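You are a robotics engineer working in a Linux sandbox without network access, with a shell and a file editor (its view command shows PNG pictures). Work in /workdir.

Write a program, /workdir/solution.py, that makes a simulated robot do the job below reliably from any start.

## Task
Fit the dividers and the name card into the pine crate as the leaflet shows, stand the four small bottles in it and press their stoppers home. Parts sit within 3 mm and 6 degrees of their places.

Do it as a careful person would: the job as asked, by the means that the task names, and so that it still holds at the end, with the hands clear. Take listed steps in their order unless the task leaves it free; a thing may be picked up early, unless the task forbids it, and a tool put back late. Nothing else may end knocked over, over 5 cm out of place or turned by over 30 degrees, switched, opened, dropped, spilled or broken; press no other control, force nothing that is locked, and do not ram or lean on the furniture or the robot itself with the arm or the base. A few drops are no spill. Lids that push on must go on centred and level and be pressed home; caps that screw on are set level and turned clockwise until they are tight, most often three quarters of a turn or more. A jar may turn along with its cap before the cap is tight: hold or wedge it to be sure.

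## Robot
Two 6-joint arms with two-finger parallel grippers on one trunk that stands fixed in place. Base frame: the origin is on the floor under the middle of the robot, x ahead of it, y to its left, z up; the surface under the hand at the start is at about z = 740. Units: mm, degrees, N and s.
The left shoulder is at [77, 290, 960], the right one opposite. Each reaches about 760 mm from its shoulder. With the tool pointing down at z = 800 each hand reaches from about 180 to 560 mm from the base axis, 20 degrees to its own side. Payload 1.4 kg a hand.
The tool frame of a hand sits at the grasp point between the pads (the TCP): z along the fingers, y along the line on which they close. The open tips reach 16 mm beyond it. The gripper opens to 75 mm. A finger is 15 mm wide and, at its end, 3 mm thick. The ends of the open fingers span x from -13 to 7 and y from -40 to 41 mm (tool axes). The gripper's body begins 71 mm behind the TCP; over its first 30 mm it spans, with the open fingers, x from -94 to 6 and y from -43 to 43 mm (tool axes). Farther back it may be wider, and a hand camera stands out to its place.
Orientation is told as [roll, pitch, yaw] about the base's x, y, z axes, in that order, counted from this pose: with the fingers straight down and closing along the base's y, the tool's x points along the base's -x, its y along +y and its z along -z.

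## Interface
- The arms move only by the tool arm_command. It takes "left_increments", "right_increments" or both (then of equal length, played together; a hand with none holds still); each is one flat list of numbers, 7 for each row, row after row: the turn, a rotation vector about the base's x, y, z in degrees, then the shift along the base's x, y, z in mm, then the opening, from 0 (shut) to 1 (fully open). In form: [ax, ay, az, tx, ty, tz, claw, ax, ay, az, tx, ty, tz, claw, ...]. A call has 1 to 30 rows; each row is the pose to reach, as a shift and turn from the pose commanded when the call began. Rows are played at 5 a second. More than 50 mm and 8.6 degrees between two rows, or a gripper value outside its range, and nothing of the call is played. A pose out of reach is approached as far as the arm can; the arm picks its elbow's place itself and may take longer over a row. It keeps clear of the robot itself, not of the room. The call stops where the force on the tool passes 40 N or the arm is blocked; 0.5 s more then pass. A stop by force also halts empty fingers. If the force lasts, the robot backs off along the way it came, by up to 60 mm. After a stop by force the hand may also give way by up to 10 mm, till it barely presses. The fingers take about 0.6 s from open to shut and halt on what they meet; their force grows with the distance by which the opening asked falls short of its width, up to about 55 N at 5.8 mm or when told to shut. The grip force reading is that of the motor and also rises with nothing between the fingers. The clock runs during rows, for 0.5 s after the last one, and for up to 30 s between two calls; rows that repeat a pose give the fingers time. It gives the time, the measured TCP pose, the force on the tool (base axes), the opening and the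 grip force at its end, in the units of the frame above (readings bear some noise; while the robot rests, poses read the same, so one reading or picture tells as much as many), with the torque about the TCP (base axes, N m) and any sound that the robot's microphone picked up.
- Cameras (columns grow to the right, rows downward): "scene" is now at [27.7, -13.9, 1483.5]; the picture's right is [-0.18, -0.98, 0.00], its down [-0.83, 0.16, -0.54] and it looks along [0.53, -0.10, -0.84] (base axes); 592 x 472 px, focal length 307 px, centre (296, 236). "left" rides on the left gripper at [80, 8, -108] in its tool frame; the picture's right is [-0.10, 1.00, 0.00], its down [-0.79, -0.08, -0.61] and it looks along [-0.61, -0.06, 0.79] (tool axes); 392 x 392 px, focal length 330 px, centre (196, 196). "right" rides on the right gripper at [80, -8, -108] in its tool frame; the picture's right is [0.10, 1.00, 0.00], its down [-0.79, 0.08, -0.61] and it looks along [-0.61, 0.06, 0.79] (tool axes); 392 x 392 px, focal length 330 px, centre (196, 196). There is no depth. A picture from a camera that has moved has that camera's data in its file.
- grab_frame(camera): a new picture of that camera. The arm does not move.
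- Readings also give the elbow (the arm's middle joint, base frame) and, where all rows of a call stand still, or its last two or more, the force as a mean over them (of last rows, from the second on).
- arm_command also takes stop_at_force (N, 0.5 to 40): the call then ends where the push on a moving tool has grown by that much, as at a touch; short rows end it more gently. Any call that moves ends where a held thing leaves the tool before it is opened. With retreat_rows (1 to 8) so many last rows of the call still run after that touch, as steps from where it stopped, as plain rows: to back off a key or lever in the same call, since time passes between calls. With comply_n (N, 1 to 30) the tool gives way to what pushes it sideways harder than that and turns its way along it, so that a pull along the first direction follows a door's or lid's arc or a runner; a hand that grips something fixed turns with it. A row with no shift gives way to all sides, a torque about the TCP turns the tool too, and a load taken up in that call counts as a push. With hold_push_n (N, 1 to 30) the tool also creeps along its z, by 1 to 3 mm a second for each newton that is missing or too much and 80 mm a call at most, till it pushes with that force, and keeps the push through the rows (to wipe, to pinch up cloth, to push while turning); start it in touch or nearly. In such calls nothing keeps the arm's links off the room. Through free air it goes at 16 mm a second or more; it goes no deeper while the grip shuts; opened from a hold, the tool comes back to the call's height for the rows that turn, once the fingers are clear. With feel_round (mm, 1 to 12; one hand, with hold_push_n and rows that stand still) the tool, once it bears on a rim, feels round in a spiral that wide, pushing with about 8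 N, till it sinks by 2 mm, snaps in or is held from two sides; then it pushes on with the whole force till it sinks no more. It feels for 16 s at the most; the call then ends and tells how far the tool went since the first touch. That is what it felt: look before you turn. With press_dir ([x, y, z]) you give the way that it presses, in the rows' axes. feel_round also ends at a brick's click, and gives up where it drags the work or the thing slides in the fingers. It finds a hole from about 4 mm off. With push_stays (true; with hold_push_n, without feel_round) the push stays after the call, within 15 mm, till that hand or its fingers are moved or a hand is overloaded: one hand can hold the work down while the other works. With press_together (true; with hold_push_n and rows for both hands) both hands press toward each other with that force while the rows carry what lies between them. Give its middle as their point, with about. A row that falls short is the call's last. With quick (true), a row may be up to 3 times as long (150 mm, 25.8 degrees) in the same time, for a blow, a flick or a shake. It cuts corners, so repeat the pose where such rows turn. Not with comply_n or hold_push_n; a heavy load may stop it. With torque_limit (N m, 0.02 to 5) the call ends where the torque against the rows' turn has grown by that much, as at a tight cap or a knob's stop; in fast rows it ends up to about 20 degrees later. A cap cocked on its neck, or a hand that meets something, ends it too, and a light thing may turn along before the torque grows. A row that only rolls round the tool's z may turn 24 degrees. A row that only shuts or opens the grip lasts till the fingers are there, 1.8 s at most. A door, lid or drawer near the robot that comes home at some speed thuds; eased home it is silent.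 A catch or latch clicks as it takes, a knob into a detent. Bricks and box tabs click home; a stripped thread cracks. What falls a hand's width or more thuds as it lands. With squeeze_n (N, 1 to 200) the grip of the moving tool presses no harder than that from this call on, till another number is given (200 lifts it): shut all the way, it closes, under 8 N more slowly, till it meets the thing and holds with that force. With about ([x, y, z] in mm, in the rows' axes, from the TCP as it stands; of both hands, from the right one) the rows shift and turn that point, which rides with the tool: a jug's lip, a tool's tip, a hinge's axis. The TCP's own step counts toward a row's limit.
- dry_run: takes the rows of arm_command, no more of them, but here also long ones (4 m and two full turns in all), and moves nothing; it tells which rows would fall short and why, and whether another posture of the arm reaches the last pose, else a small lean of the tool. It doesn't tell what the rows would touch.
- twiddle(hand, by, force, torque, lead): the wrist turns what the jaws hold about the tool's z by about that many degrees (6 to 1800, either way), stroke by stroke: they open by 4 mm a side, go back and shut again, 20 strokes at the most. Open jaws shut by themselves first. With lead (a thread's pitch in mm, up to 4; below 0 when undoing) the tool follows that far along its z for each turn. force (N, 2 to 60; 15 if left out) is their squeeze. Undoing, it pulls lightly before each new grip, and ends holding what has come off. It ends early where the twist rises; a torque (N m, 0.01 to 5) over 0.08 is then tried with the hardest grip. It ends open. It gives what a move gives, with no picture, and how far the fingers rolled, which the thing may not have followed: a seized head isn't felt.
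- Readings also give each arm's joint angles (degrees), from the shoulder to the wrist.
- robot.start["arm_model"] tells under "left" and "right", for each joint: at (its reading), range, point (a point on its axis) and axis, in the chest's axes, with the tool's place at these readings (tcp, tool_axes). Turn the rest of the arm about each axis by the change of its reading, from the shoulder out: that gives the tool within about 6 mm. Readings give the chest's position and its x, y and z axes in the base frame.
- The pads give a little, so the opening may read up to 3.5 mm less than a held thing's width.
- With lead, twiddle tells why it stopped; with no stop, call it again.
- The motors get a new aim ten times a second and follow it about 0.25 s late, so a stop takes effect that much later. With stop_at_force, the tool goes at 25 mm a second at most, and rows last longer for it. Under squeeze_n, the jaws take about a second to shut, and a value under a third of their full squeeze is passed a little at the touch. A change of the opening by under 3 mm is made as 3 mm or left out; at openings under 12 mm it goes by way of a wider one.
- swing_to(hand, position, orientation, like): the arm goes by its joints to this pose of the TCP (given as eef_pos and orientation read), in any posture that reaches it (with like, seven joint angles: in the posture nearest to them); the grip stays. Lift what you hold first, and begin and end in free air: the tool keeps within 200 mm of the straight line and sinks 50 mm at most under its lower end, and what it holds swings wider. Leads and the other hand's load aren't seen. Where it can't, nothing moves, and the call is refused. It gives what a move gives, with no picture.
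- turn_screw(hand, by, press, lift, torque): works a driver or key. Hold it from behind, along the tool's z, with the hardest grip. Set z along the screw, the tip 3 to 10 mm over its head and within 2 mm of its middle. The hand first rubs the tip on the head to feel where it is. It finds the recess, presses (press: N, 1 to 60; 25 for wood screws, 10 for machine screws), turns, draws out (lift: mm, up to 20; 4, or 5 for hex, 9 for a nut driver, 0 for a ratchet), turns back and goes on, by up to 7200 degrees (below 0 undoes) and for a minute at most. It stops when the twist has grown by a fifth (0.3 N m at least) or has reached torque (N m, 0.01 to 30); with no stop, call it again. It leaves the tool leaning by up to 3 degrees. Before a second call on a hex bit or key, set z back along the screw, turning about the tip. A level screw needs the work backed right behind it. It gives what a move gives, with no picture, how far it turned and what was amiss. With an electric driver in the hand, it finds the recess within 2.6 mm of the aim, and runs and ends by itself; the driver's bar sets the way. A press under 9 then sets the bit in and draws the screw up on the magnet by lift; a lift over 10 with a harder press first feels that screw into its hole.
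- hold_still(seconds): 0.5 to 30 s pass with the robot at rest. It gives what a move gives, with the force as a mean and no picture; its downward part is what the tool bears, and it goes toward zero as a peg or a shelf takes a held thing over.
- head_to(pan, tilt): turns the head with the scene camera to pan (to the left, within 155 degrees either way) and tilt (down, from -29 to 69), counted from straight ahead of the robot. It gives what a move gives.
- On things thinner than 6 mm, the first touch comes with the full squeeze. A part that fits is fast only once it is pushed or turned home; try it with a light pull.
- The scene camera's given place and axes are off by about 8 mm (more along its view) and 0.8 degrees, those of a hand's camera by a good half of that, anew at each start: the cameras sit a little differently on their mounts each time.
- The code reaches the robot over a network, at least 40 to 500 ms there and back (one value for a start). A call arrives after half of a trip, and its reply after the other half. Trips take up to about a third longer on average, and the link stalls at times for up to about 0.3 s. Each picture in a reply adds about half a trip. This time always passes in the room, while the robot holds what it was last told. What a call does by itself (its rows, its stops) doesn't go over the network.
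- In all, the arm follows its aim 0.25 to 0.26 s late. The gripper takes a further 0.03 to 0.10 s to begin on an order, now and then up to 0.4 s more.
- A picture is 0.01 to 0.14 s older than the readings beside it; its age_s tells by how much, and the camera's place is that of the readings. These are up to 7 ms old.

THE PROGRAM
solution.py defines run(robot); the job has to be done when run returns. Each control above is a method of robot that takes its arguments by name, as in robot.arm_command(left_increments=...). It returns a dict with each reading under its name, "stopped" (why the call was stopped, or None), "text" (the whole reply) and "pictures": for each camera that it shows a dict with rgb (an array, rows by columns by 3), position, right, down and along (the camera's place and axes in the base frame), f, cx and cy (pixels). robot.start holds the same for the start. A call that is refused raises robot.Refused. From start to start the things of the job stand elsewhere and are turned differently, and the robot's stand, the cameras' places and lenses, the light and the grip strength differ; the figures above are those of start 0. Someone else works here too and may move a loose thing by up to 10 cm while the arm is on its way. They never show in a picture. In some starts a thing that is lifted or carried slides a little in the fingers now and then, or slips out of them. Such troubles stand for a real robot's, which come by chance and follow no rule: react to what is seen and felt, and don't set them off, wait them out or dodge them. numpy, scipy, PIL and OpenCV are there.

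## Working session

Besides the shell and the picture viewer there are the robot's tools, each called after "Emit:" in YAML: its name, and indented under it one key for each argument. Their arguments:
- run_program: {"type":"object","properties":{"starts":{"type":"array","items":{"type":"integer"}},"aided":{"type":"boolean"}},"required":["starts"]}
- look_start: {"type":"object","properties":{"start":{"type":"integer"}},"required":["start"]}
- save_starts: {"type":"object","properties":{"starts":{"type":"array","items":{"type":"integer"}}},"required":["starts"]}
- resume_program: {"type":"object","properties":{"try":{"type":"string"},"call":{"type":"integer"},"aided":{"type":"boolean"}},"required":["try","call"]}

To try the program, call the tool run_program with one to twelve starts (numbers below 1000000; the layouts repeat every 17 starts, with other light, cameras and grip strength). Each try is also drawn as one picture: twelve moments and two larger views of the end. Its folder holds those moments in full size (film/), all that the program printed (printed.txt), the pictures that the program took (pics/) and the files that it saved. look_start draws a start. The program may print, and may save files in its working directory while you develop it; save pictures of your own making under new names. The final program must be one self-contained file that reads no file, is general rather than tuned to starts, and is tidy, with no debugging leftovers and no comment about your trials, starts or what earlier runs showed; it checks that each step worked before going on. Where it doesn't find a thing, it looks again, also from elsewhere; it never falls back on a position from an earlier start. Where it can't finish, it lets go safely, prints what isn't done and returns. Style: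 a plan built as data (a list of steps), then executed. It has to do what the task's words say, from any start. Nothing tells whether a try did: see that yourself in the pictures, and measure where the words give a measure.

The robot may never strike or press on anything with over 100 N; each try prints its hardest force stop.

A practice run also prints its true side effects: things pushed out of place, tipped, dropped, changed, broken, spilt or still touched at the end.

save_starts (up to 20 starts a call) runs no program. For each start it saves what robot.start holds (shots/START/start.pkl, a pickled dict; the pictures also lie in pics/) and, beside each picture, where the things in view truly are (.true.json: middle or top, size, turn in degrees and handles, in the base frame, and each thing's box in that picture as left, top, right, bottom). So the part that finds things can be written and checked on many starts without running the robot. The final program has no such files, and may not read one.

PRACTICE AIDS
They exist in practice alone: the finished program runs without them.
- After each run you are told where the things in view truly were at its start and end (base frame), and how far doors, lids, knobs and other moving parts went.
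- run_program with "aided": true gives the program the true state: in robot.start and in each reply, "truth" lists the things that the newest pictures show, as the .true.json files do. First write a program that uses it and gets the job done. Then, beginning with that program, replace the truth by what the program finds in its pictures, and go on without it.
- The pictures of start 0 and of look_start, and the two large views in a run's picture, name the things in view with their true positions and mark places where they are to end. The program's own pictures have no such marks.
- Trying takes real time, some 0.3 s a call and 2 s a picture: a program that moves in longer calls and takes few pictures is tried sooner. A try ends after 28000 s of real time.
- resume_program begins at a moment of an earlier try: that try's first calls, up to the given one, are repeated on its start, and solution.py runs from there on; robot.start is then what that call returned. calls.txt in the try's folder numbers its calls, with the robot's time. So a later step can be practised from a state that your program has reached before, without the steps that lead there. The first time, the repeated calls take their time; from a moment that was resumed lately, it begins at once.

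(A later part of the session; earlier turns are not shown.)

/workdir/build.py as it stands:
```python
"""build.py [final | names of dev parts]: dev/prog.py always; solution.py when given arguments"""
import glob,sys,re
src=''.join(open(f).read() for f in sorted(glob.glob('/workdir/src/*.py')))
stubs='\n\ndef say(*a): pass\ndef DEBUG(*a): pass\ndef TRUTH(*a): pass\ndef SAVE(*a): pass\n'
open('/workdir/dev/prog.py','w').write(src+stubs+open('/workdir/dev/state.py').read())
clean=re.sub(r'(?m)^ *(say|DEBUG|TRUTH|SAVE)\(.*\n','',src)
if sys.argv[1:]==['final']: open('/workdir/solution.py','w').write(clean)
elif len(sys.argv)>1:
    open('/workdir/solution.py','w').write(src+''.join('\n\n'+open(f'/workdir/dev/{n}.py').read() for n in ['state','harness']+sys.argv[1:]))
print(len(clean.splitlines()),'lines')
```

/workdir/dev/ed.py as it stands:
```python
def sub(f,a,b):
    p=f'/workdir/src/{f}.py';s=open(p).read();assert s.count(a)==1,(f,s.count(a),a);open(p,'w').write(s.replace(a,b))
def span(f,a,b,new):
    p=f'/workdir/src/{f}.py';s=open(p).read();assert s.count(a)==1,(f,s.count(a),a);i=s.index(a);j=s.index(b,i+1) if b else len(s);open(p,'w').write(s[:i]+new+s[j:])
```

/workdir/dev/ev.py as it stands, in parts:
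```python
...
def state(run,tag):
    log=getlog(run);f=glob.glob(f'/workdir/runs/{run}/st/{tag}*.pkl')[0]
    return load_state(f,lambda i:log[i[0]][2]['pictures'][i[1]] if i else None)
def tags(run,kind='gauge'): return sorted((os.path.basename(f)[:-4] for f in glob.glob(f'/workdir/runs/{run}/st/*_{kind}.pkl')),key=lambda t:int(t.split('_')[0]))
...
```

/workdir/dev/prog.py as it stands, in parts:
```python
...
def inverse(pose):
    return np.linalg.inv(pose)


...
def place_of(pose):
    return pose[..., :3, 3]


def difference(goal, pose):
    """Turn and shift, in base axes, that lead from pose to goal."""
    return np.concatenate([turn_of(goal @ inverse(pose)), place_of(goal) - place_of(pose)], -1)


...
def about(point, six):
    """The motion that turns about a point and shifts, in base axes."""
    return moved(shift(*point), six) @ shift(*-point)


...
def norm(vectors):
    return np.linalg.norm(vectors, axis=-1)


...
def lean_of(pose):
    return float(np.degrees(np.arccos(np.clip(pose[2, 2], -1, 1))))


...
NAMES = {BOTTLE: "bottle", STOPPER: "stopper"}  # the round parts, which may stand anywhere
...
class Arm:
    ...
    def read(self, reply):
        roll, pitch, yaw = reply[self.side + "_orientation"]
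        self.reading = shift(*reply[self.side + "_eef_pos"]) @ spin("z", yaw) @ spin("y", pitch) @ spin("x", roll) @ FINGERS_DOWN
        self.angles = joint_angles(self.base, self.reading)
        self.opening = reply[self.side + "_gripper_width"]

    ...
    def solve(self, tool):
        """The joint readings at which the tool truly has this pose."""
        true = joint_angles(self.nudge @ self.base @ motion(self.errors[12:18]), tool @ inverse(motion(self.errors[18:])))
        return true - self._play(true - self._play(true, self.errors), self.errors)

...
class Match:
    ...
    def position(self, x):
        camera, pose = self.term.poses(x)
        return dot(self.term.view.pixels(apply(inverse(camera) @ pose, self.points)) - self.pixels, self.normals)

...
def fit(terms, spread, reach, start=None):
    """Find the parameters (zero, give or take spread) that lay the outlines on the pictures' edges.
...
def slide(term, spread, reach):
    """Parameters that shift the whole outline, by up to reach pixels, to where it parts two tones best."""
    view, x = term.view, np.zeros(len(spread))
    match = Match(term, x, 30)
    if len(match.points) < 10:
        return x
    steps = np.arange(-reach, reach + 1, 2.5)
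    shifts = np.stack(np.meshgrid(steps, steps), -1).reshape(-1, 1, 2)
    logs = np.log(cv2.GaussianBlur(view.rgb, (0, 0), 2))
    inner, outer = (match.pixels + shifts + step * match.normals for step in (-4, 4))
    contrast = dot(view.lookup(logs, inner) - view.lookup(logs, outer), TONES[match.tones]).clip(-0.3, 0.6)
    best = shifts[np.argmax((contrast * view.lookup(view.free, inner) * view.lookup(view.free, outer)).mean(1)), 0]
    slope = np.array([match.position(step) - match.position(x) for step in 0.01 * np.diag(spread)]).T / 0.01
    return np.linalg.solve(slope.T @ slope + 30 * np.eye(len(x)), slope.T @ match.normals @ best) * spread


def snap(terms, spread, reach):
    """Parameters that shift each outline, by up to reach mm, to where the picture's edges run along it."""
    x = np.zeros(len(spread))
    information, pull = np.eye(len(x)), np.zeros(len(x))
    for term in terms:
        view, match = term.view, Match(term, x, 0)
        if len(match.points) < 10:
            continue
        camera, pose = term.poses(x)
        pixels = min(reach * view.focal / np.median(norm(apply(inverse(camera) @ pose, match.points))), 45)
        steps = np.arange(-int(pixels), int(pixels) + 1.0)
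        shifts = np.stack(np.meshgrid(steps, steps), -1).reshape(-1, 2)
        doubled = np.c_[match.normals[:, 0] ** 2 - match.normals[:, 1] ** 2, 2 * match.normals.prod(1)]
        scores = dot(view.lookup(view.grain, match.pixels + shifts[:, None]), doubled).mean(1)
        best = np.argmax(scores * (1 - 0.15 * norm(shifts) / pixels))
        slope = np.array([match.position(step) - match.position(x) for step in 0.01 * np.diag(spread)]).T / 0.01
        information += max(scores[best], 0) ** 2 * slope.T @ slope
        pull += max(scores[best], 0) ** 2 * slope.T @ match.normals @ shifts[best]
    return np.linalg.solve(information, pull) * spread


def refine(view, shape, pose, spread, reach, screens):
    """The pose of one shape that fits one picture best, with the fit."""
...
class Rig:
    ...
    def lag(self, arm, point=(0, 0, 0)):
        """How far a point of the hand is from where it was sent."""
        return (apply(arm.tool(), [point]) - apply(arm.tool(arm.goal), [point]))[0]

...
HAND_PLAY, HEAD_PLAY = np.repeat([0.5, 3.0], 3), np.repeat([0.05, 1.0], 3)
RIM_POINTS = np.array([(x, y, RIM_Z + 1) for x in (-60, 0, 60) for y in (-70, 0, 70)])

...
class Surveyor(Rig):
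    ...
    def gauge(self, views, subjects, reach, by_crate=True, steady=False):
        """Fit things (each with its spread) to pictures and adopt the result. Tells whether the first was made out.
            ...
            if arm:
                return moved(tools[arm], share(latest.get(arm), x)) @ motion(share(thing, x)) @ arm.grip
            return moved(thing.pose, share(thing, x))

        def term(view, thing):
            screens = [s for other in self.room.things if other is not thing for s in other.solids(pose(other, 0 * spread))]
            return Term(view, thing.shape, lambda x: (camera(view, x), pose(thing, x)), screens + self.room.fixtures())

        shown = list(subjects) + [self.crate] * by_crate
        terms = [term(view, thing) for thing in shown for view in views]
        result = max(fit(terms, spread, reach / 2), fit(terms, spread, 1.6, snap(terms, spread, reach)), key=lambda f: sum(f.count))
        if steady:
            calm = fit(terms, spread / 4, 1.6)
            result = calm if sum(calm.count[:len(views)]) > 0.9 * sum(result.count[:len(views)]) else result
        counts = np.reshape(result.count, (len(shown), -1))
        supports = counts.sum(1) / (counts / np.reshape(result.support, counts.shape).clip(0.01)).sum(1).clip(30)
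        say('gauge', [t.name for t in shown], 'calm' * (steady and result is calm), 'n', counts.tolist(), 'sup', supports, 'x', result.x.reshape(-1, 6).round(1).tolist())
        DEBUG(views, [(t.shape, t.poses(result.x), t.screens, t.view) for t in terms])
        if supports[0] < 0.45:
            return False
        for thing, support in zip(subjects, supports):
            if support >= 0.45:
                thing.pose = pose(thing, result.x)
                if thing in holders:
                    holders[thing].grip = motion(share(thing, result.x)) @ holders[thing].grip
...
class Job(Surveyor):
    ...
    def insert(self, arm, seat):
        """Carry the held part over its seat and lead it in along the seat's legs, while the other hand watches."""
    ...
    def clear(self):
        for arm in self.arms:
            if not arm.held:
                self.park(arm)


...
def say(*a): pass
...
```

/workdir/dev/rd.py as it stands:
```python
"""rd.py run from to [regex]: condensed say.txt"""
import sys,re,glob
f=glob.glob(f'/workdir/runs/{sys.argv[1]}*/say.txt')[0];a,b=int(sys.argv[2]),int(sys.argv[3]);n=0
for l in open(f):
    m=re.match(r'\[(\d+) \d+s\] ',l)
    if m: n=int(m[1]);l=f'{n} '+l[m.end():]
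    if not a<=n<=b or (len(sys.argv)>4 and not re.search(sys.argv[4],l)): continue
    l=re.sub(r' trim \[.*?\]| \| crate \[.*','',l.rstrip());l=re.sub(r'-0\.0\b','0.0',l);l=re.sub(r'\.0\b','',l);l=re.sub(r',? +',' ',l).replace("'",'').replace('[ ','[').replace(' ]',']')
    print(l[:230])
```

```bash
cd /workdir && cat dev/off.py dev/x_try.py | head -120; python3 dev/rd.py 020_start120 300 440 | grep -v survey | cut -c1-150 | head -70
```

```text
# offline access to logged runs
import sys,pickle,glob,time
sys.path.insert(0,'/workdir/dev')
from prog import *
import prog
np.set_printoptions(precision=2,suppress=True,linewidth=200)
def log_of(name):
    if isinstance(name,int): name=f'00[78]_start{name}'
    f=open(glob.glob(f'/workdir/runs/{name}/log.pkl')[0],'rb');log=[pickle.load(f)]
    if isinstance(log[0],list): return log[0]
    while True:
        try: log.append(pickle.load(f))
        except Exception: return log
class Still:
    """a robot that only hands out logged pictures"""
    Refused=RuntimeError
    def __init__(s,log): s.start=log[0][2];s.cur=None
    def grab_frame(s,camera): return s.cur
def replay(name):
    """gives rig, and list of (index, camera, view)"""
    log=log_of(name);rob=Still(log);rig=Rig(rob);views=[];truth={}
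    for i,(n,k,o) in enumerate(log):
        if 'left_eef_pos' in o: [a.read(o) for a in rig.arms]
        for t in o.get('truth') or []:
            if 'centre' in t: truth[t['name'],tuple(t['centre'])]=t
        if n=='grab_frame':
            rob.cur=o;c=k['camera']
            v=rig.overview() if c=='scene' else rig.view(rig.arms[c=='right'])
            v.index=i;v.cam=c;v.raw=o['pictures'][c];views.append(v)
    return rig,views,list(truth.values())
def truth_things(truth):
    for t in truth:
        if t['name']=='long divider': B=np.array(t['centre'][:2])+[20,-230]
    board=shift(*B,749);things=[Thing('crate',CRATE,board.copy())]
    for n,s,xy in RACKS: things.append(Thing(n,s,board@shift(*xy)))
    for t in truth:
        c=t.get('centre')
        if 'wine bottle' in t['name']: things.append(Thing('bottle',BOTTLE,shift(*c)@spin('x',90*(t['tilt']>45))@shift(z=-95),3))
        if 'stopper' in t['name']: things.append(Thing('stopper',STOPPER,shift(*c)@spin('x',t['tilt'])@shift(z=-15.5),3))
    return board,things
def image(v,sc=2):
    return cv2.resize(np.clip(v.rgb-12,0,255).astype(np.uint8),None,fx=sc,fy=sc,interpolation=cv2.INTER_CUBIC)
def mark(im,v,shape,pose,camera=None,col=(0,255,255),screens=None):
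    camera=v.pose if camera is None else camera;sc=im.shape[0]/v.rgb.shape[0]
    T=inverse(camera)@pose;o=shape.outline(place_of(inverse(T)))
    P=o.points
    S=Solids((screens or [])+[Solid(pose@s.pose,s.half,s.round) for s in shape.opaque])
    keep=~S.hide(place_of(camera),apply(pose,P+.3*unit(o.outward)))
    for u in v.pixels(apply(T,P[keep]))*sc:
        if abs(u).max()<1e4: cv2.circle(im,(int(u[0]*8-4),int(u[1]*8-4)),5,col,-1,cv2.LINE_AA,3)
    return im
def around(im,v,point,half,camera=None):
    camera=v.pose if camera is None else camera;sc=im.shape[0]/v.rgb.shape[0]
    u=v.pixels(apply(inverse(camera),[point]))[0]*sc
    return cv2.getRectSubPix(im,(2*half,2*half),(float(round(u[0]))+.5,float(round(u[1]))+.5))
def show(ims,cols,name='s'):
    h=max(i.shape[0] for i in ims);w=max(i.shape[1] for i in ims)
    W=np.zeros((h*((len(ims)+cols-1)//cols),w*cols,3),np.uint8)
    for k,i in enumerate(ims): W[(k//cols)*h:(k//cols)*h+i.shape[0],(k%cols)*w:(k%cols)*w+i.shape[1]]=i
    cv2.imwrite(f'/workdir/v/{name}.png',W[...,::-1])
def label(im,text):
    im=np.ascontiguousarray(im);cv2.putText(im,str(text),(3,14),0,.5,(255,255,0),1,cv2.LINE_AA);return im
SH={'crate':CRATE,'long divider':LONG_DIVIDER,'short divider':SHORT_DIVIDER,'name card':CARD,'bottle':BOTTLE,'stopper':STOPPER}
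def cal(s):
    rig,V,board,T=pickle.load(open(f'/tmp/cal{s}.pkl','rb'))
    for v in V: w=View(v.raw,v.pose);v.rgb,v.tints,v.picture=w.rgb,w.tints,v.raw
    rig.room.things=things=[Thing(n,SH[n],p) for n,p in T]
    return rig,V,board,things
def jac(base,q):
    F=joint_frames(base,q);J=np.zeros((6,6))
    for k,(_,n) in enumerate(LINKS):
        a=F[k][:3,'xyz'.index(n)];J[:3,k]=a;J[3:,k]=np.cross(a,place_of(F[6])-place_of(F[k]))/1000
    return J
def commands(log):
    """(index, side, commanded angles, read angles, joint torques from the wrench, reply)"""
    A={h:Arm(h,log[0][2]) for h in ('left','right')};out=[]
    for i,(n,k,o) in enumerate(log):
        if n!='arm_command': continue
        for h,a in A.items():
            if h+'_increments' in k:
                r=np.reshape(k[h+'_increments'],(-1,7));a.aim=moved(a.aim,r[-1,:6]);a.read(o)
                if o['stopped']: a.aim=a.reading;continue
                tau=jac(a.base,a.angles).T@np.r_[o[h+'_wrist_torque'],o[h+'_wrist_force']]
                out.append((i,h,joint_angles(a.base,a.aim),a.angles,tau,o))
    return out
def body(robot):
    job=resumed(robot) or Job(robot);steps=plan()
    execute(job,steps);finish(job,steps)
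run=harness(body)
300 lifted 2.9 [0.55 -0.54 0.11]
302 gauge [name card] n [[37]] sup [0.73] x [[0.3 0.2 -0.4 -2.3 0.3 0.4]]
304 look right 4 0.93 [-183. -248. 115.]
307 gauge [name card crate] n [[39 40] [72 114]] sup [0.62 0.97] x [[0.3 0 0 -1.2 -1.3 -0.7] [0 -0.2 0 -0.7 0.1 -1.3] [0.1 1.6 -0.2 -1.4 0.1 -0.1]]
312 gauge [name card crate] calm n [[40 43] [66 116]] sup [0.66 0.96] x [[0 0 0 0.6 0 -0.7] [0 0 0 -0.1 0.1 0] [0 0.4 0 -0.2 0 0.2]]
312 aim [[0.4 0.5 -0.5] [0.8 0.5 -0.1]] lag [0.07 0.39 0.4]
313 pass lag [-0.15 -0.24 0.97] (0 0)
314 land lag [0.67 -0.87 5.71]
314 release lag [0.67 -0.87 5.71]
319 gauge [name card crate] n [[39 34] [77 125]] sup [0.62 0.96] x [[0 -0.1 0 -0.9 -0.3 0.4] [0 -0.1 0.1 0 -0.2 0] [0.3 0.5 0 -0.9 -0.5 0.5]]
319 ===== fit the name card
319 look left 257 0.93 [-164. 133. 114.]
321 look right 49 0.93 [-135. -202. 180.]
324 gauge [name card crate] n [[21 35] [126 150]] sup [0.4 0.96] x [[0 -0.1 -0.2 -1.9 -1.5 -1] [0 -0.1 0.4 -1.3 1.8 -0.3] [0 -0.2 0 -1.2 -0.1 0.2]]
324 plan name card [460. 40. 825.] 0 left tilt 20 [-0. -11. 51.] lean 0 score 24 direct
328 gauge [name card] n [[55]] sup [0.87] x [[0 0.2 -0.3 0.5 1.2 -0.3]]
330 gauge [name card] n [[47 43]] sup [0.68] x [[0 -0.1 0 0.2 -0.4 -0.6]]
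334 closed 2.9 lag [0.53 -0.06 -0.98] off [0.02 0.17 -0.27 -0.15 -0.68 -1.02]
335 lifted 2.9 [-0.29 0.05 -0.55]
337 gauge [name card] n [[43]] sup [0.8] x [[0.3 0.1 -0.4 -0.8 0.2 0.5]]
339 look right 3 0.87 [-157. -256. 78.]
343 gauge [name card crate] n [[44 46] [69 108]] sup [0.66 0.93] x [[0.2 0 0.2 -0.9 -0.5 -1.1] [0.1 -0.3 0.1 -0.2 -0.5 -1.3] [-0.2 1.9 0.1 0.2 0 1]]
349 gauge [name card crate] calm n [[42 41] [70 109]] sup [0.62 0.92] x [[0 0 0 0.1 -0.1 0.2] [0 0 0.1 -0.3 0.2 0] [0.1 -0.1 0 0.2 0 0]]
349 aim [[-0.3 -0.1 1.6] [0.3 -0.1 1.5]] lag [-0.13 -0.08 1.34]
350 pass lag [-0.02 -0.08 -1.08] (0 0)
351 land lag [0.64 -0.44 4.77]
351 release lag [0.64 -0.44 4.77]
356 gauge [name card crate] n [[50 32] [78 108]] sup [0.61 0.91] x [[0 -0.1 -0.1 -0.6 -0.1 0.4] [0 0 0.2 0.1 -0.2 -0.2] [-0.1 0.3 0 -1 -0.4 0.4]]
356 ===== fit the name card
356 look left 275 0.93 [-166. 147. 138.]
358 look right 31 0.93 [-103. -221. 205.]
361 gauge [name card crate] n [[26 42] [153 171]] sup [0.47 0.98] x [[0 0 0.1 -0.9 0.2 -1.3] [0 -0.2 0.3 -0.9 2.1 0.2] [0.3 0.2 -0.1 0.5 -0.5 1.4]]
361 plan name card [460. 41. 825.] 0 left tilt 20 [-0. -11. 51.] lean 0 score 24 direct
365 gauge [name card] n [[32]] sup [0.82] x [[0 0.9 0.1 0.6 -0.2 -0.5]]
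367 gauge [name card] n [[32 34]] sup [0.61] x [[0 0.2 -0.1 -0.2 0.8 1]]
370 closed 2.5 lag [0.25 0.38 -1.01] off [-0.3 0.09 -0.36 -0.64 -0.22 -0.84]
371 lifted 2.5 [-0.58 0.41 -1.29]
373 gauge [name card] n [[44]] sup [0.83] x [[0.3 0.2 -0.4 -0.8 0.2 0.7]]
375 look right 90 0.93 [-124. -284. 212.]
378 gauge [name card crate] n [[42 39] [66 162]] sup [0.7 0.96] x [[0.2 0.1 0.3 -0.2 0.3 -0.6] [0.1 -0.2 0.3 -0.6 -0.3 -1.8] [-0.1 2.4 0.1 -0.6 0 -1.4
383 gauge [name card crate] calm n [[40 41] [64 162]] sup [0.72 0.96] x [[0 0 0 0 -0.2 0] [0 0 0 0.1 0.1 0] [0 0.2 0 -0.1 0 0]]
383 aim [[0 0.4 -0.2] [0.4 0.4 -0.1]] lag [0.2 0.59 -0.18]
384 pass lag [2.02 -2.36 11.09] (0 0)
385 pass lag [0.53 -0.75 1.9] (0 1.2)
386 land lag [0.75 0.37 7.19]
386 release lag [0.75 0.37 7.19]
391 gauge [name card crate] n [[37 47] [71 173]] sup [0.72 0.95] x [[0 -0.2 0 -1.3 -1.6 -0.6] [0 0 0.1 -0.1 -0.2 0] [0 0.2 -0.2 -0.5 -0.8 -0.8]]
391 ===== fit the name card
391 look left 268 0.93 [-146. 138. 129.]
393 look right 31 0.93 [-206. -191. 74.]
396 gauge [name card crate] n [[26 28] [149 119]] sup [0.38 0.96] x [[0 0 -0.1 -1.7 -1.5 -1] [0 -0.2 0.3 -0.1 -0.4 -1.1] [0.7 0.1 0 -0.3 -0.4 1.1]]
396 plan name card [461. 41. 825.] 0 left tilt 20 [-0. -11. 51.] lean 0 score 24 direct
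401 gauge [name card] n [[52]] sup [0.8] x [[0.1 -0.1 -0.4 0.1 0.5 -0.8]]
403 gauge [name card] n [[52 46]] sup [0.73] x [[0.2 -0.1 0.1 0.2 -1.1 -1]]
406 closed 2.9 lag [0.65 -0.28 0.53] off [-0.14 0.17 -0.18 0.57 -0.63 0.33]
407 lifted 2.9 [-0.29 0.34 -0.44]
409 gauge [name card] n [[44]] sup [0.85] x [[0.3 0 -0.4 -1.3 0.2 0.5]]
411 look right 111 0.93 [-138. -281. 184.]
414 gauge [name card crate] n [[47 43] [68 141]] sup [0.73 0.96] x [[0 0 0.2 -1.3 -0.7 -1] [0.1 -0.2 0.1 -0.2 -0.5 -0.9] [-0.2 1.1 0.1 -1.3 -0.1 0.6]]
419 gauge [name card crate] calm n [[49 46] [68 142]] sup [0.79 0.96] x [[0 0 0.1 0.7 0.1 -0.4] [0 0.1 0.1 0 0.4 -0.2] [0 0.2 0.1 0 0 0.4]]
419 aim [[0.8 0.8 -0.2] [1.3 0.8 0.1]] lag [0.4 0.6 0.67]
423 gauge [name card crate] calm n [[47 39] [68 143]] sup [0.7 0.96] x [[0 0 0 0.3 0.2 -0.1] [0 0 0 0 -0.1 0] [0 0.1 0 0.1 0 -0.2]]
423 aim [[-0.3 0.6 -0.7] [0.1 0.6 -0.6]] lag [-0.45 0.11 -0.69]
424 pass lag [0.24 -1.01 -0.19] (0 0)
425 land lag [1.33 -0.17 3.35]
425 release lag [1.33 -0.17 3.35]
430 gauge [name card crate] n [[52 46] [68 153]] sup [0.72 0.92] x [[0 -0.1 0 -0.9 -1.9 -0.2] [0 -0.1 0.1 -0.4 -0.1 -0.1] [0.1 0.6 0.1 -1.3 -0.2 0.4]]
430 ===== fit the name card
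430 look left 282 0.93 [-151. 116. 146.]
432 look right 22 0.93 [-109. -235. 205.]
```

View /workdir/runs/020_start120/dbg/435.jpg

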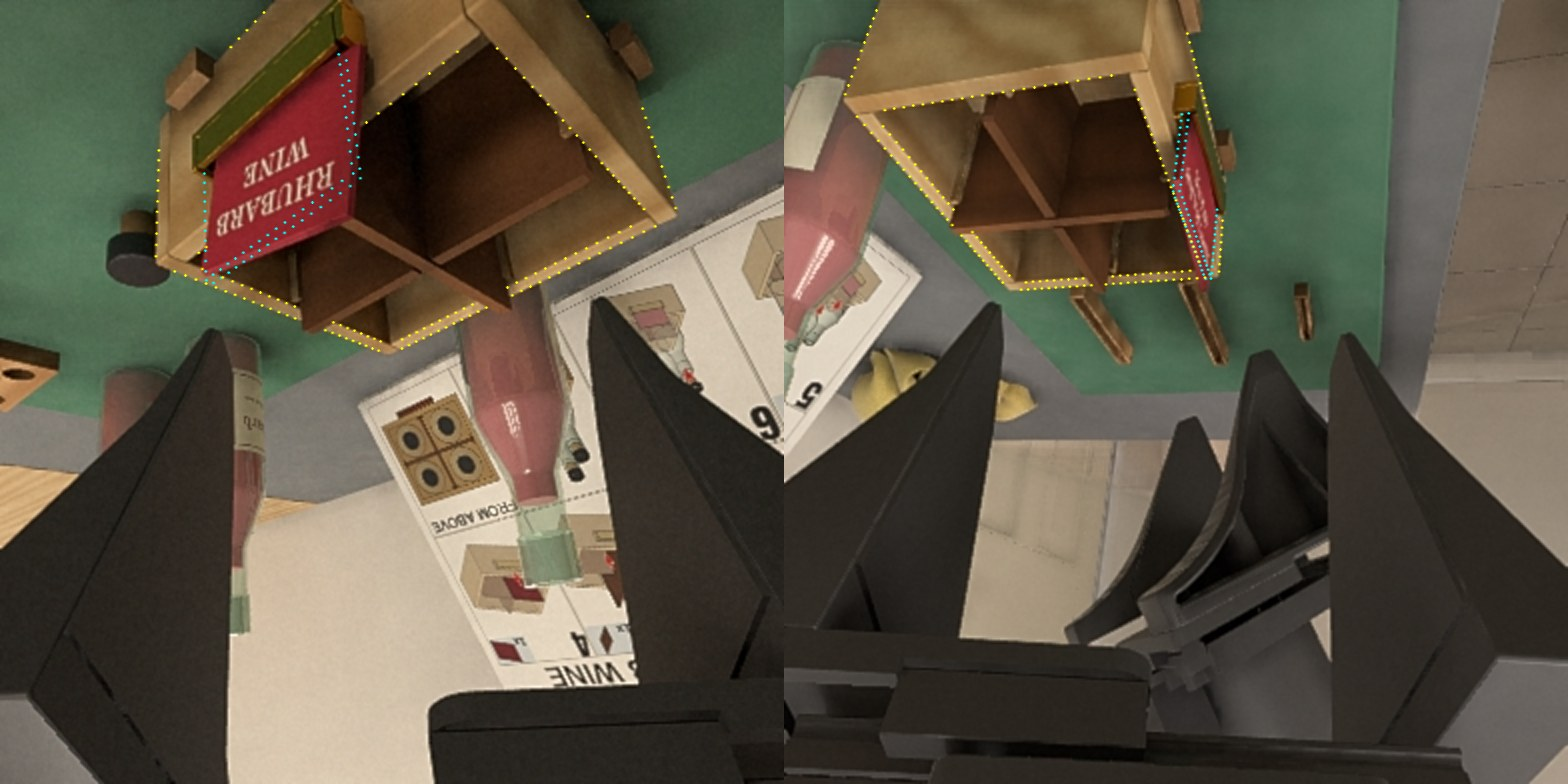

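```bash
cd /workdir && cat > /tmp/e1.py <<'EOF'
import sys; sys.path.insert(0,'/workdir/dev')
from ed import *
sub('d_vision','''def snap(terms, spread, reach):
    """Parameters that shift each outline, by up to reach mm, to where the picture's edges run along it."""
    x = np.zeros(len(spread))
''','''def snap(terms, spread, reach, start=0.0):
    """Parameters that shift each outline, by up to reach mm, to where the picture's edges run along it."""
    x = np.zeros(len(spread)) + start
''')
sub('d_vision','''        slope = np.array([match.position(step) - match.position(x) for step in 0.01 * np.diag(spread)]).T / 0.01
        information += max''','''        slope = np.array([match.position(x + step) - match.position(x) for step in 0.01 * np.diag(spread)]).T / 0.01
        information += max''')
sub('d_vision','''    return np.linalg.solve(information, pull) * spread


def refine''','''    return x + np.linalg.solve(information, pull) * spread


def refine''')
span('h_survey','''        shown = list(subjects) + [self.crate] * by_crate''','''        say('gauge',''','''        def support_of(result):
            counts = np.reshape(result.count, (len(shown), -1))
            return counts.sum(1) / (counts / np.reshape(result.support, counts.shape).clip(0.01)).sum(1).clip(30)

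        def hits(result):
            return sum(result.count[:len(views)])

        def askew(plate, degrees):
            """The parameters for a plate that is turned in its own plane."""
            arm, turn = holders.get(plate), about((0, 0, plate.shape.height / 2), (degrees, 0, 0, 0, 0, 0))
            six = difference(arm.grip @ turn @ inverse(arm.grip), np.eye(4)) if arm else difference(plate.pose @ turn, plate.pose)
            return np.concatenate([six * (key is plate) for key in keys])

        shown = list(subjects) + [self.crate] * by_crate
        terms = [term(view, thing) for thing in shown for view in views]
        result = max(fit(terms, spread, reach / 2), fit(terms, spread, 1.6, snap(terms, spread, reach)), key=lambda f: sum(f.count))
        if steady:
            calm = fit(terms, spread / 4, 1.6)
            result = calm if hits(calm) > 0.9 * hits(result) else result
        elif by_crate and shown[0].shape not in NAMES and support_of(result)[0] < 0.8:
            turned = max((fit(terms, spread, 1.6, snap(terms, spread, reach, askew(shown[0], degrees))) for degrees in SKEWS), key=hits)
            say('askew', hits(result), hits(turned), support_of(result), support_of(turned), turned.x.reshape(-1, 6)[len(views)].round(1))
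            result = turned if hits(turned) > 1.15 * hits(result) else result
        supports = support_of(result)
''')
sub('h_survey',"""'n', counts.tolist()""","""'n', np.reshape(result.count, (len(shown), -1)).tolist()""")
sub('h_survey','''RIM_POINTS = ''','''SKEWS = (-18, -12, -6, 6, 12, 18)  # turns in its own plane at which a plate that fits badly is looked for
RIM_POINTS = ''')
EOF
python3 /tmp/e1.py && python3 build.py && cat > dev/t55.py <<'EOF'
from ev import *
import prog
out=[]
prog.say=lambda *a:out.append(a)
prog.SAVE=prog.DEBUG=prog.TRUTH=lambda *a:None
for run in sys.argv[1:]:
    for tag in tags(run):
        n=int(tag.split('_')[0])
        if n>470: break
        job,views,subjects,reach,by_crate,steady=state(run,tag);th=list(subjects)[0]
        if th.shape in NAMES or not by_crate or steady: continue
        out.clear();t=time.time()
        ok=job.gauge(views,subjects,reach,by_crate,steady)
        a=[o for o in out if o[0]=='askew']
        rel=inverse(job.crate.pose)@th.pose
        if a: print(run,n,th.name,'held' if any(x.held is th for x in job.arms) else 'free',a[0][1],a[0][2],'TAKEN' if a[0][2]>1.15*a[0][1] else '',a[0][3][0].round(2),a[0][4][0].round(2),a[0][5],'lean',round(lean_of(rel),1),place_of(rel).round(1),round(time.time()-t,1),flush=True)
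EOF
cd dev && OMP_NUM_THREADS=1 python3 t55.py 020_start120; nproc
```

```text
2116 lines
2Traceback (most recent call last):
  File "/workdir/dev/t55.py", line 13, in <module>
    ok=job.gauge(views,subjects,reach,by_crate,steady)
  File "/workdir/dev/prog.py", line 1538, in gauge
    turned = max((fit(terms, spread, 1.6, snap(terms, spread, reach, askew(shown[0], degrees))) for degrees in SKEWS), key=hits)
  File "/workdir/dev/prog.py", line 1538, in <genexpr>
    turned = max((fit(terms, spread, 1.6, snap(terms, spread, reach, askew(shown[0], degrees))) for degrees in SKEWS), key=hits)
                                                                     ~~~~~^^^^^^^^^^^^^^^^^^^
  File "/workdir/dev/prog.py", line 1527, in askew
    arm, turn = holders.get(plate), about((0, 0, plate.shape.height / 2), (degrees, 0, 0, 0, 0, 0))
                                    ~~~~~^^^^^^^^^^^^^^^^^^^^^^^^^^^^^^^^^^^^^^^^^^^^^^^^^^^^^^^^^^
  File "/workdir/dev/prog.py", line 87, in about
    return moved(shift(*point), six) @ shift(*-point)
                                              ^^^^^^
TypeError: bad operand type for unary -: 'tuple'
```

```bash
cd /workdir && python3 - <<'EOF'
import sys; sys.path.insert(0,'/workdir/dev')
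from ed import *
sub('h_survey','about((0, 0, plate.shape.height / 2), (degrees, 0, 0, 0, 0, 0))','about(plate.shape.height / 2 * Z, (degrees, 0, 0, 0, 0, 0))')
EOF
python3 build.py && cd dev && OMP_NUM_THREADS=1 python3 t55.py 020_start120
```

```text
2116 lines
020_start120 173 name card free 89 91  0.68 0.68 [ 0.3  1.1  0.1 -0.8 -0.4 -1.4] lean 0.8 [-71.   -0.   49.2] 0.5
020_start120 178 name card free 62 72 TAKEN 0.49 0.55 [ 0.8 -0.5 -0.   1.1 -1.9  2.4] lean 0.3 [-69.8  -2.   51.6] 0.5
020_start120 196 name card held 76 92 TAKEN 0.56 0.7 [ 0.   9.5  0.1 -2.1  0.1  0.4] lean 9.3 [-65.2   6.3  77.3] 0.5
020_start120 229 name card free 78 78  0.58 0.58 [ 0.2  0.1 -0.6 -0.6 -3.1  1.5] lean 0.5 [-70.8  -0.6  47.9] 0.4
020_start120 234 name card free 65 67  0.47 0.47 [-0.2  0.4 -0.4  1.5  3.5 -0.1] lean 0.2 [-70.3  -2.   48.2] 0.5
020_start120 285 name card free 102 104  0.77 0.79 [ 0.6  0.4 -0.4 -1.2 -0.6 -2.1] lean 0.4 [-70.6   1.1  49.6] 0.4
020_start120 290 name card free 40 41  0.31 0.32 [ 0.4  0.   0.2  0.1 -3.3 -0.5] lean 0.4 [-70.6   1.1  49.6] 0.5
020_start120 307 name card held 79 90  0.62 0.73 [ 0.4  7.7 -0.1 -2.4  0.3  0.3] lean 2.0 [-70.2  -0.5  71.7] 0.5
020_start120 319 name card free 73 86 TAKEN 0.62 0.65 [ 0.1 -0.  -0.1 -0.7 -0.4 -3.6] lean 0.2 [-70.7  -1.3  46.1] 0.4
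020_start120 324 name card free 56 60  0.4 0.43 [-0.3  0.1 -0.1  0.5  2.8  0.4] lean 0.3 [-70.9  -1.4  50.2] 0.5
020_start120 343 name card held 90 96  0.66 0.74 [-0.1  7.4  0.2 -1.1  0.  -0.1] lean 2.2 [-68.7   0.5  70.1] 0.5
020_start120 356 name card free 82 80  0.61 0.6 [ 0.6  0.2 -0.1 -0.9 -1.4 -0.1] lean 0.5 [-71.1  -0.8  49.1] 0.5
020_start120 361 name card free 68 67  0.47 0.49 [ 0.3  0.1 -0.2  0.4 -0.4  0.4] lean 0.4 [-70.6  -1.3  50.5] 0.5
020_start120 378 name card held 81 83  0.7 0.71 [-0.1 -0.2  0.2  0.1 -0.2  2.6] lean 2.5 [-68.1   1.9  74.7] 0.5
020_start120 391 name card free 84 95  0.72 0.73 [-0.2  0.  -0.1 -0.4  1.1 -2. ] lean 0.3 [-70.5  -0.4  50.4] 0.5
020_start120 396 name card free 54 61  0.38 0.44 [ 0.5 -0.1  0.1  1.1 -1.6 -1.4] lean 0.3 [-70.5  -0.4  50.4] 0.5
020_start120 414 name card held 90 90  0.73 0.73 [-0.2  0.9  0.2 -0.1 -0.1  1.4] lean 1.2 [-70.2  -3.3  68.4] 0.5
020_start120 430 name card free 98 98  0.72 0.72 [ 0.   0.6  0.1 -1.3 -0.2  0.4] lean 0.5 [-70.7  -0.4  47.7] 0.4
020_start120 435 name card free 65 67  0.47 0.51 [-0.3  0.   0.1  0.8  2.6 -3.1] lean 0.5 [-70.9  -1.3  47.2] 0.5
```

```bash
cd /workdir && python3 - <<'EOF'
import sys; sys.path.insert(0,'/workdir/dev')
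from ed import *
span('h_survey','''        def askew(plate, degrees):''','''        shown = list(subjects)''','''        def fit_askew(plate, degrees):
            """The fit that begins with the plate turned in its own plane."""
            arm, turn = holders.get(plate), about(plate.shape.height / 2 * Z, (degrees, 0, 0, 0, 0, 0))
            six = difference(arm.grip @ turn @ inverse(arm.grip), np.eye(4)) if arm else difference(plate.pose @ turn, plate.pose)
            start = np.concatenate([six * (key is plate) for key in keys])
            return fit(terms, spread + abs(start), 1.6, snap(terms, spread, reach, start))

''')
sub('h_survey','''max((fit(terms, spread, 1.6, snap(terms, spread, reach, askew(shown[0], degrees))) for degrees in SKEWS), key=hits)''','''max((fit_askew(shown[0], degrees) for degrees in SKEWS), key=hits)''')
EOF
python3 build.py && cd dev && OMP_NUM_THREADS=1 python3 t55.py 020_start120
```

```text
2117 lines
020_start120 173 name card free 89 104 TAKEN 0.68 0.81 [13.2  0.6 -0.3 -0.4  5.9  0.5] lean 12.1 [-70.5   6.   51.1] 0.4
020_start120 178 name card free 62 136 TAKEN 0.49 0.93 [13.6 -0.6 -0.3  0.8  6.9  2.4] lean 12.8 [-70.2   6.8  51.6] 0.5
020_start120 196 name card held 76 104 TAKEN 0.56 0.8 [-0.3 11.7  0.4 -3.9 -0.2  0.8] lean 11.4 [-65.1   6.7  78.2] 0.5
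020_start120 229 name card free 78 86  0.58 0.77 [12.5  0.5 -0.5 -0.9  3.3  3.4] lean 0.5 [-70.8  -0.6  47.9] 0.5
020_start120 234 name card free 65 135 TAKEN 0.47 0.94 [12.2 -0.1 -0.3  0.6  4.3  3.1] lean 12.0 [-70.2   3.7  51. ] 0.5
020_start120 285 name card free 102 115  0.77 0.85 [12.1  0.2 -0.2 -0.9  1.4 -0.4] lean 0.4 [-70.6   1.1  49.6] 0.5
020_start120 290 name card free 40 114 TAKEN 0.31 0.92 [11.6 -0.3 -0.4  0.4  2.2  1.3] lean 11.8 [-70.2   3.2  50.9] 0.5
020_start120 307 name card held 79 102 TAKEN 0.62 0.84 [ 0.  11.2  0.1 -4.7 -0.   1.7] lean 11.3 [-70.1   4.   73.4] 0.5
020_start120 319 name card free 73 109 TAKEN 0.62 0.81 [12.4 -0.1 -0.2 -0.5  5.5  1.2] lean 12.1 [-70.5   4.7  51. ] 0.4
020_start120 324 name card free 56 131 TAKEN 0.4 0.9 [12.5 -0.6 -0.5  0.8  7.3  1.1] lean 12.6 [-70.1   5.9  51.3] 0.5
020_start120 343 name card held 90 110 TAKEN 0.66 0.87 [-0.4 11.8  0.4 -2.2 -0.1  0.4] lean 12.0 [-68.5   6.4  74. ] 0.5
020_start120 356 name card free 82 106 TAKEN 0.61 0.85 [12.3 -0.  -0.6 -0.6  4.3  2. ] lean 11.9 [-70.7   3.9  50.7] 0.5
020_start120 361 name card free 68 128 TAKEN 0.47 0.9 [12.6 -0.7 -0.6  1.1  6.1  2.1] lean 12.2 [-70.    5.2  51.2] 0.5
020_start120 378 name card held 81 93  0.7 0.82 [-0.1  8.5  0.1 -2.7  0.  -1.3] lean 2.5 [-68.1   1.9  74.7] 0.5
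020_start120 391 name card free 84 105 TAKEN 0.72 0.92 [11.6 -0.1 -0.3 -0.4  3.2 -0.3] lean 11.5 [-70.3   3.5  50.9] 0.5
020_start120 396 name card free 54 125 TAKEN 0.38 0.87 [12.  -0.3 -0.2  0.4  4.8  0.6] lean 12.0 [-70.1   4.4  51. ] 0.5
020_start120 414 name card held 90 98  0.73 0.83 [-0.3 11.9  0.4 -4.3 -0.2  1.3] lean 1.2 [-70.2  -3.3  68.4] 0.5
020_start120 430 name card free 98 114 TAKEN 0.72 0.86 [12.4  0.1 -0.3 -0.8  5.8  3.4] lean 11.9 [-70.2   5.7  50.7] 0.5
020_start120 435 name card free 65 130 TAKEN 0.47 0.9 [12.8 -0.8 -0.4  0.9  6.9  3.7] lean 12.5 [-69.8   6.5  51.4] 0.5
```

```bash
cd /workdir/dev && sed -i 's/ and support_of(result)\[0\] < 0.8:/:/' prog.py && ls -d ../runs/01[1-3]_* ../runs/020_* | xargs -n1 basename | grep -v 020_start120 > /tmp/runs.txt; wc -l /tmp/runs.txt; (head -n 24 /tmp/runs.txt | OMP_NUM_THREADS=1 xargs python3 t55.py > /tmp/a1.txt 2>&1 &  tail -n +25 /tmp/runs.txt | OMP_NUM_THREADS=1 xargs python3 t55.py > /tmp/a2.txt 2>&1; wait); cat /tmp/a1.txt /tmp/a2.txt | wc -l; cat /tmp/a1.txt /tmp/a2.txt | grep -v '^0' | head; python3 - <<'EOF'
import re,numpy as np
rows=[]
for l in open('/tmp/a1.txt').read().splitlines()+open('/tmp/a2.txt').read().splitlines():
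    m=re.match(r'(\S+) (\d+) (\w+ \w+) (held|free) (\d+) (\d+) (TAKEN)? ?(\S+) (\S+) \[(.*?)\]',l)
    if not m: continue
    x=np.array(m[10].split(),float);r=int(m[6])/max(1,int(m[5]))
    rows.append((r,np.linalg.norm(x[:3]),l))
print(len(rows))
for r,a,l in sorted(rows,reverse=True):
    if r>1.07 or (a>3.5 and r>0.95): print(round(r,2),round(a,1),l)
EOF
```

```text
45 /tmp/runs.txt
318
318
1.76 8.4 013_start112 79 short divider held 88 155 TAKEN 0.49 0.87 [ 1.3 -8.3 -0.4  0.1 -0.3  5.2] lean 8.4 [ 9.7  0.2 87.6] 0.5
1.76 4.4 011_start70 82 short divider held 49 86 TAKEN 0.34 0.51 [-0.3 -4.4 -0.1  1.8 -0.2  8.2] lean 4.7 [11.8  0.1 89.2] 0.5
1.74 17.7 012_start96 113 name card free 53 92 TAKEN 0.42 0.79 [-17.7   1.3  -0.2   1.8  -8.5   4.7] lean 17.8 [-69.5  -8.2  50. ] 0.4
1.69 4.6 011_start70 91 short divider held 52 88 TAKEN 0.31 0.47 [-1.  -4.5  0.6  2.7 -1.2  6.9] lean 5.3 [11.9 -5.5 90.8] 0.5
1.53 7.8 011_start70 182 short divider held 47 72 TAKEN 0.32 0.44 [-0.7 -7.8 -0.4 -3.  -0.4  3.9] lean 0.8 [-1.   1.1 93.8] 0.5
1.39 2.6 013_start112 45 long divider held 143 199 TAKEN 0.74 0.92 [ 0.8  2.5  0.3 -4.5 -0.8  8.3] lean 2.8 [-0.6 -0.8 78.6] 0.6
1.37 1.2 011_start68 58 long divider free 105 144 TAKEN 0.89 0.91 [-1.2  0.1 -0.1  0.6  1.  -0.9] lean 1.2 [ 0.7 -0.9  8.1] 0.5
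1.37 9.4 011_start70 74 short divider held 54 74 TAKEN 0.31 0.47 [-0.2 -9.4 -0.1  4.1 -0.   8.3] lean 10.0 [18.1  2.9 88. ] 0.5
1.36 4.9 011_start70 195 short divider held 59 80 TAKEN 0.38 0.44 [-0.7 -4.8 -0.  -0.3 -0.7  5.9] lean 0.8 [-1.7  0.  93.2] 0.5
1.35 4.4 011_start70 116 short divider held 49 66 TAKEN 0.28 0.36 [-0.6 -4.3  0.3 -1.7 -0.7  5.4] lean 0.8 [  2.4  -1.5 102.1] 0.5
1.34 7.5 011_start70 165 short divider held 50 67 TAKEN 0.29 0.39 [-0.5 -7.5  0.5 -5.9 -0.8 -1.1] lean 1.1 [-2.5  1.2 95.1] 0.5
1.3 6.6 011_start70 161 short divider held 56 73 TAKEN 0.34 0.43 [-0.8 -6.6  0.  -3.4 -0.7  4.8] lean 1.1 [-2.5  1.2 95.1] 0.5
1.3 5.3 011_start70 108 short divider held 63 82 TAKEN 0.35 0.48 [-0.4 -5.2  0.7 -4.7 -0.7 -1.1] lean 5.6 [ 12.9  -3.3 103.2] 0.5
1.3 4.9 011_start70 148 short divider held 61 79 TAKEN 0.34 0.44 [-0.7 -4.8  0.5 -1.4 -0.9  3.9] lean 0.3 [-1.4  1.  93.8] 0.5
1.26 1.9 012_start88 68 short divider held 129 162 TAKEN 0.74 0.9 [ 0.9 -1.6 -0.4 -2.8 -0.5  5.3] lean 1.9 [ 1.6 -0.4 92.6] 0.5
1.24 10.3 011_start70 174 short divider held 50 62 TAKEN 0.3 0.39 [ -0.9 -10.3   0.2  -2.9  -0.9   0.2] lean 0.8 [-1.   1.1 93.8] 0.5
1.2 1.1 013_start108 44 long divider held 125 150 TAKEN 0.68 0.81 [-0.5  1.   0.1 -4.9 -0.6  9.8] lean 0.9 [ 1.3 -5.9 74.8] 0.6
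1.2 4.8 011_start70 128 short divider held 71 85 TAKEN 0.39 0.46 [-0.7 -4.7  0.3  0.8 -0.9  3.4] lean 4.5 [ 9.4 -2.3 87.2] 0.5
1.19 0.2 020_start122 54 long divider free 166 197 TAKEN 0.86 0.88 [-0.1  0.1 -0.1  1.  -2.2 -0.3] lean 0.2 [ 0.4 -2.3  7.9] 0.6
1.17 4.2 011_start70 78 short divider held 46 54 TAKEN 0.31 0.4 [-0.1 -4.2 -0.1 -5.8  0.   1.2] lean 0.1 [ 71.4 228.6   0.6] 0.5
1.16 3.7 011_start70 112 short divider held 68 79 TAKEN 0.41 0.48 [-0.5 -3.7  0.3 -3.8 -0.6  4.7] lean 4.3 [13.7 -3.3 98.6] 0.5
1.16 0.5 013_start110 139 name card free 93 108 TAKEN 0.76 0.82 [ 0.4  0.2  0.2  0.   0.3 -0.4] lean 0.5 [-70.7   0.6  44.2] 0.5
1.16 19.1 020_start123 118 name card free 83 96 TAKEN 0.78 0.64 [19.1 -0.1  0.2 -3.4  5.6 -1.1] lean 19.1 [-74.4   6.1  45. ] 0.4
1.15 6.4 011_start70 99 short divider held 66 76 TAKEN 0.38 0.44 [-0.7 -6.3  0.7 -5.2 -0.7  0.1] lean 1.6 [-3.1 -0.5 97.4] 0.5
1.15 4.0 011_start77 111 name card free 88 101  0.79 0.77 [ 4.   0.2  0.1 -0.   2.8  0.5] lean 0.5 [-70.5   0.2  44.2] 0.4
1.14 1.9 011_start76 126 name card held 86 98  0.78 0.88 [ 0.5 -1.8 -0.1  1.7  0.2 -0.9] lean 0.3 [-70.6   2.1  77.8] 0.5
1.14 5.0 011_start70 178 short divider held 66 75  0.38 0.44 [-0.8 -4.9 -0.5 -2.3 -0.5  7.9] lean 0.8 [-1.   1.1 93.8] 0.5
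1.14 3.7 011_start70 95 short divider held 44 50  0.3 0.35 [ 0.6  3.6  0.6  0.2  0.3 -3.8] lean 1.6 [-3.1 -0.5 97.4] 0.5
1.12 4.2 011_start70 124 short divider held 59 66  0.32 0.36 [-0.7 -4.1 -0.2  1.5 -0.6  7.4] lean 0.7 [  2.5  -0.6 101.6] 0.5
1.11 6.6 012_start96 103 name card held 79 88  0.83 0.84 [ 0.5 -6.6 -0.6  6.1 -0.   4.1] lean 0.8 [-70.5   0.5  74.6] 0.4
1.11 6.1 011_start70 191 short divider held 65 72  0.38 0.41 [-0.5 -6.   0.6 -3.6 -0.8  0.6] lean 0.8 [-1.7  0.  93.2] 0.5
1.08 6.3 011_start70 144 short divider held 72 78  0.41 0.45 [-0.7 -6.2  0.8 -2.4 -1.   0.6] lean 0.3 [-1.4  1.  93.8] 0.5
1.08 0.2 012_start101 57 long divider free 169 183  0.82 0.84 [ 0.1  0.1 -0.1  0.5 -0.8 -0.8] lean 0.7 [0.4 0.2 7.6] 0.6
1.08 1.2 011_start78 99 name card held 73 79  0.75 0.77 [ 0.9 -0.4  0.6  0.6 -0.1 -0.6] lean 0.8 [-67.1  -0.1  74.3] 0.4
1.08 5.4 011_start70 199 short divider held 61 66  0.39 0.42 [-0.4 -5.4  0.6 -6.3 -0.7  2. ] lean 0.8 [-1.7  0.  93.2] 0.5
1.08 7.2 011_start76 144 name card free 101 109  0.77 0.76 [-7.2  0.5  0.  -0.4 -2.4  4.1] lean 0.2 [-70.7  -0.3  44.5] 0.5
1.07 4.6 011_start70 140 short divider held 73 78  0.41 0.45 [-0.6 -4.6 -0.  -1.5 -0.6  5.5] lean 0.3 [-1.4  1.  93.8] 0.5
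1.06 5.8 013_start105 58 long divider free 145 154  0.91 0.79 [-5.8 -0.4  0.2  1.6  7.5 -0.2] lean 0.1 [0.3 0.1 7. ] 0.5
1.05 4.9 012_start90 129 name card free 75 79  0.58 0.61 [-4.9 -0.4  0.2 -1.  -1.4 -3. ] lean 0.3 [-71.   -0.   45.7] 0.4
1.05 5.9 011_start83 199 name card free 94 99  0.71 0.74 [-5.9  0.5  0.4 -0.3 -3.2  0.1] lean 0.4 [-70.8  -0.5  44. ] 0.5
1.04 14.6 012_start99 53 long divider held 92 96  0.43 0.48 [  0.2 -14.5  -1.7  -1.9   0.7  -0.1] lean 1.6 [-23.1 233.1  23.9] 0.5
1.03 10.4 013_start113 117 name card free 87 90  0.82 0.86 [10.4 -0.   0.4 -0.2  3.6 -1.2] lean 0.3 [-70.9  -0.3  44. ] 0.5
1.03 4.7 011_start70 132 short divider held 67 69  0.41 0.42 [-0.3 -4.7  0.3 -6.3 -0.4  0.7] lean 0.7 [  2.5  -0.6 101.6] 0.5
1.02 3.8 011_start69 119 name card held 107 109  0.87 0.9 [ 0.   3.8  0.1 -1.2  0.1 -1.2] lean 0.3 [-71.2   1.4  74.6] 0.5
1.01 4.6 013_start112 110 short divider held 162 164  0.91 0.92 [-0.  -4.6 -0.2  1.5  0.2 -3.6] lean 4.4 [ 4.1  1.3 97.2] 0.5
1.01 5.5 011_start72 117 name card free 95 96  0.78 0.56 [ 5.5  0.3  0.5 -4.  -3.7 -0.7] lean 0.0 [-70.4  -1.4  44.4] 0.5
1.01 3.8 013_start112 138 name card held 98 99  0.84 0.85 [-0.1  3.8 -0.1 -0.7  0.1  2.4] lean 3.7 [-72.9   1.6  69.9] 0.4
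1.01 3.6 020_start118 121 name card free 100 101  0.76 0.75 [-3.6  0.   0.6 -0.5 -1.1  1.3] lean 0.3 [-70.8  -1.1  44.8] 0.5
1.0 6.3 020_start119 140 name card free 92 92  0.7 0.68 [-6.3  0.1 -0.3  0.4 -2.4  0.9] lean 0.1 [-70.6   0.5  44.3] 0.5
1.0 4.3 012_start88 149 name card free 102 102  0.77 0.76 [ 4.3 -0.6 -0.2 -0.   0.7  1.3] lean 0.7 [-70.3  -1.   43.4] 0.4
0.99 3.5 012_start97 76 short divider held 153 152  0.97 0.97 [ 0.2 -3.4 -0.9 -2.3 -0.4  3.9] lean 3.5 [ 9.1 -2.4 95.2] 0.5
0.99 4.5 012_start92 102 name card held 94 93  0.88 0.88 [ 0.1  4.5  0.2 -0.4  0.1  4.8] lean 3.1 [-72.8   3.9  67.8] 0.4
0.99 4.4 012_start99 139 name card held 80 79  0.75 0.7 [-0.7 -4.3  0.   2.3 -0.  -1.3] lean 0.4 [-68.2   3.   78.7] 0.4
0.99 10.1 020_start117 125 name card free 74 73  0.7 0.62 [-10.    1.1   0.2  -1.4  -7.2  -2. ] lean 0.2 [-70.7  -0.3  44. ] 0.5
0.99 10.0 011_start70 157 short divider held 70 69  0.39 0.44 [-0.5 10.  -0.7 -4.  -0.1 12.2] lean 1.1 [-2.5  1.2 95.1] 0.5
0.99 3.5 011_start78 70 short divider held 139 137  0.94 0.93 [ 0.3 -3.5 -0.2 -1.2 -0.1  3.3] lean 3.8 [ 3.3  2.  95.5] 0.5
0.97 3.8 013_start107 45 long divider held 176 170  0.82 0.84 [ 0.5 -3.8 -0.3 -1.1 -0.   1.7] lean 3.1 [-1.  -6.  87.5] 0.6
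```

```bash
cd /workdir && python3 - <<'EOF'
import glob,re,numpy as np
for f in sorted(glob.glob('runs/01[1-3]_*/say.txt')+glob.glob('runs/020_*/say.txt')):
    step='';n=0
    for l in open(f):
        m=re.match(r'\[(\d+) \d+s\] (.*)',l)
        if not m: continue
        n=int(m[1]);t=m[2]
        if t.startswith('====='): step=t[6:]
        m=re.match(r'aim (\[\[.*?\]\]) lag \[(.*?)\]',t)
        if m:
            off=np.array(eval(m[1]));lag=np.array(m[2].split(),float)
            o=np.linalg.norm(off[:,:2],axis=1).max()
            if lag[2]>3.8 or (o>3.5 and np.linalg.norm(lag[:2])>2.5): print(f[5:17],n,step,round(o,1),lag)
EOF
```

```text
013_start104 468 stand the front left bottle in the crate 1.9 [0.01 1.34 5.28]
020_start116 441 put in the stopper of the back right bottle 1.2 [0.23 0.27 4.92]
020_start120 147 fit the name card 5.6 [ 5.27 -1.71  6.16]
020_start120 153 fit the name card 4.4 [ 4.25 -1.26  6.52]
020_start120 159 fit the name card 4.7 [ 4.87 -0.68  6.77]
020_start120 165 fit the name card 4.8 [ 4.3  -1.13  7.08]
020_start120 202 fit the name card 6.4 [ 5.73 -1.84  6.39]
020_start120 208 fit the name card 5.8 [ 4.53 -2.36  6.81]
020_start120 214 fit the name card 4.9 [4.35 0.83 7.05]
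020_start120 220 fit the name card 4.5 [4.62 0.47 6.86]
020_start120 257 fit the name card 5.2 [ 5.18 -0.69  7.94]
020_start120 263 fit the name card 5.5 [ 5.13 -0.89  8.08]
020_start120 269 fit the name card 5.4 [ 5.34 -1.6   7.71]
020_start120 275 fit the name card 4.4 [3.89 0.12 7.44]
020_start121 319 stand the front left bottle in the crate 2.9 [1.32 1.31 5.75]
```

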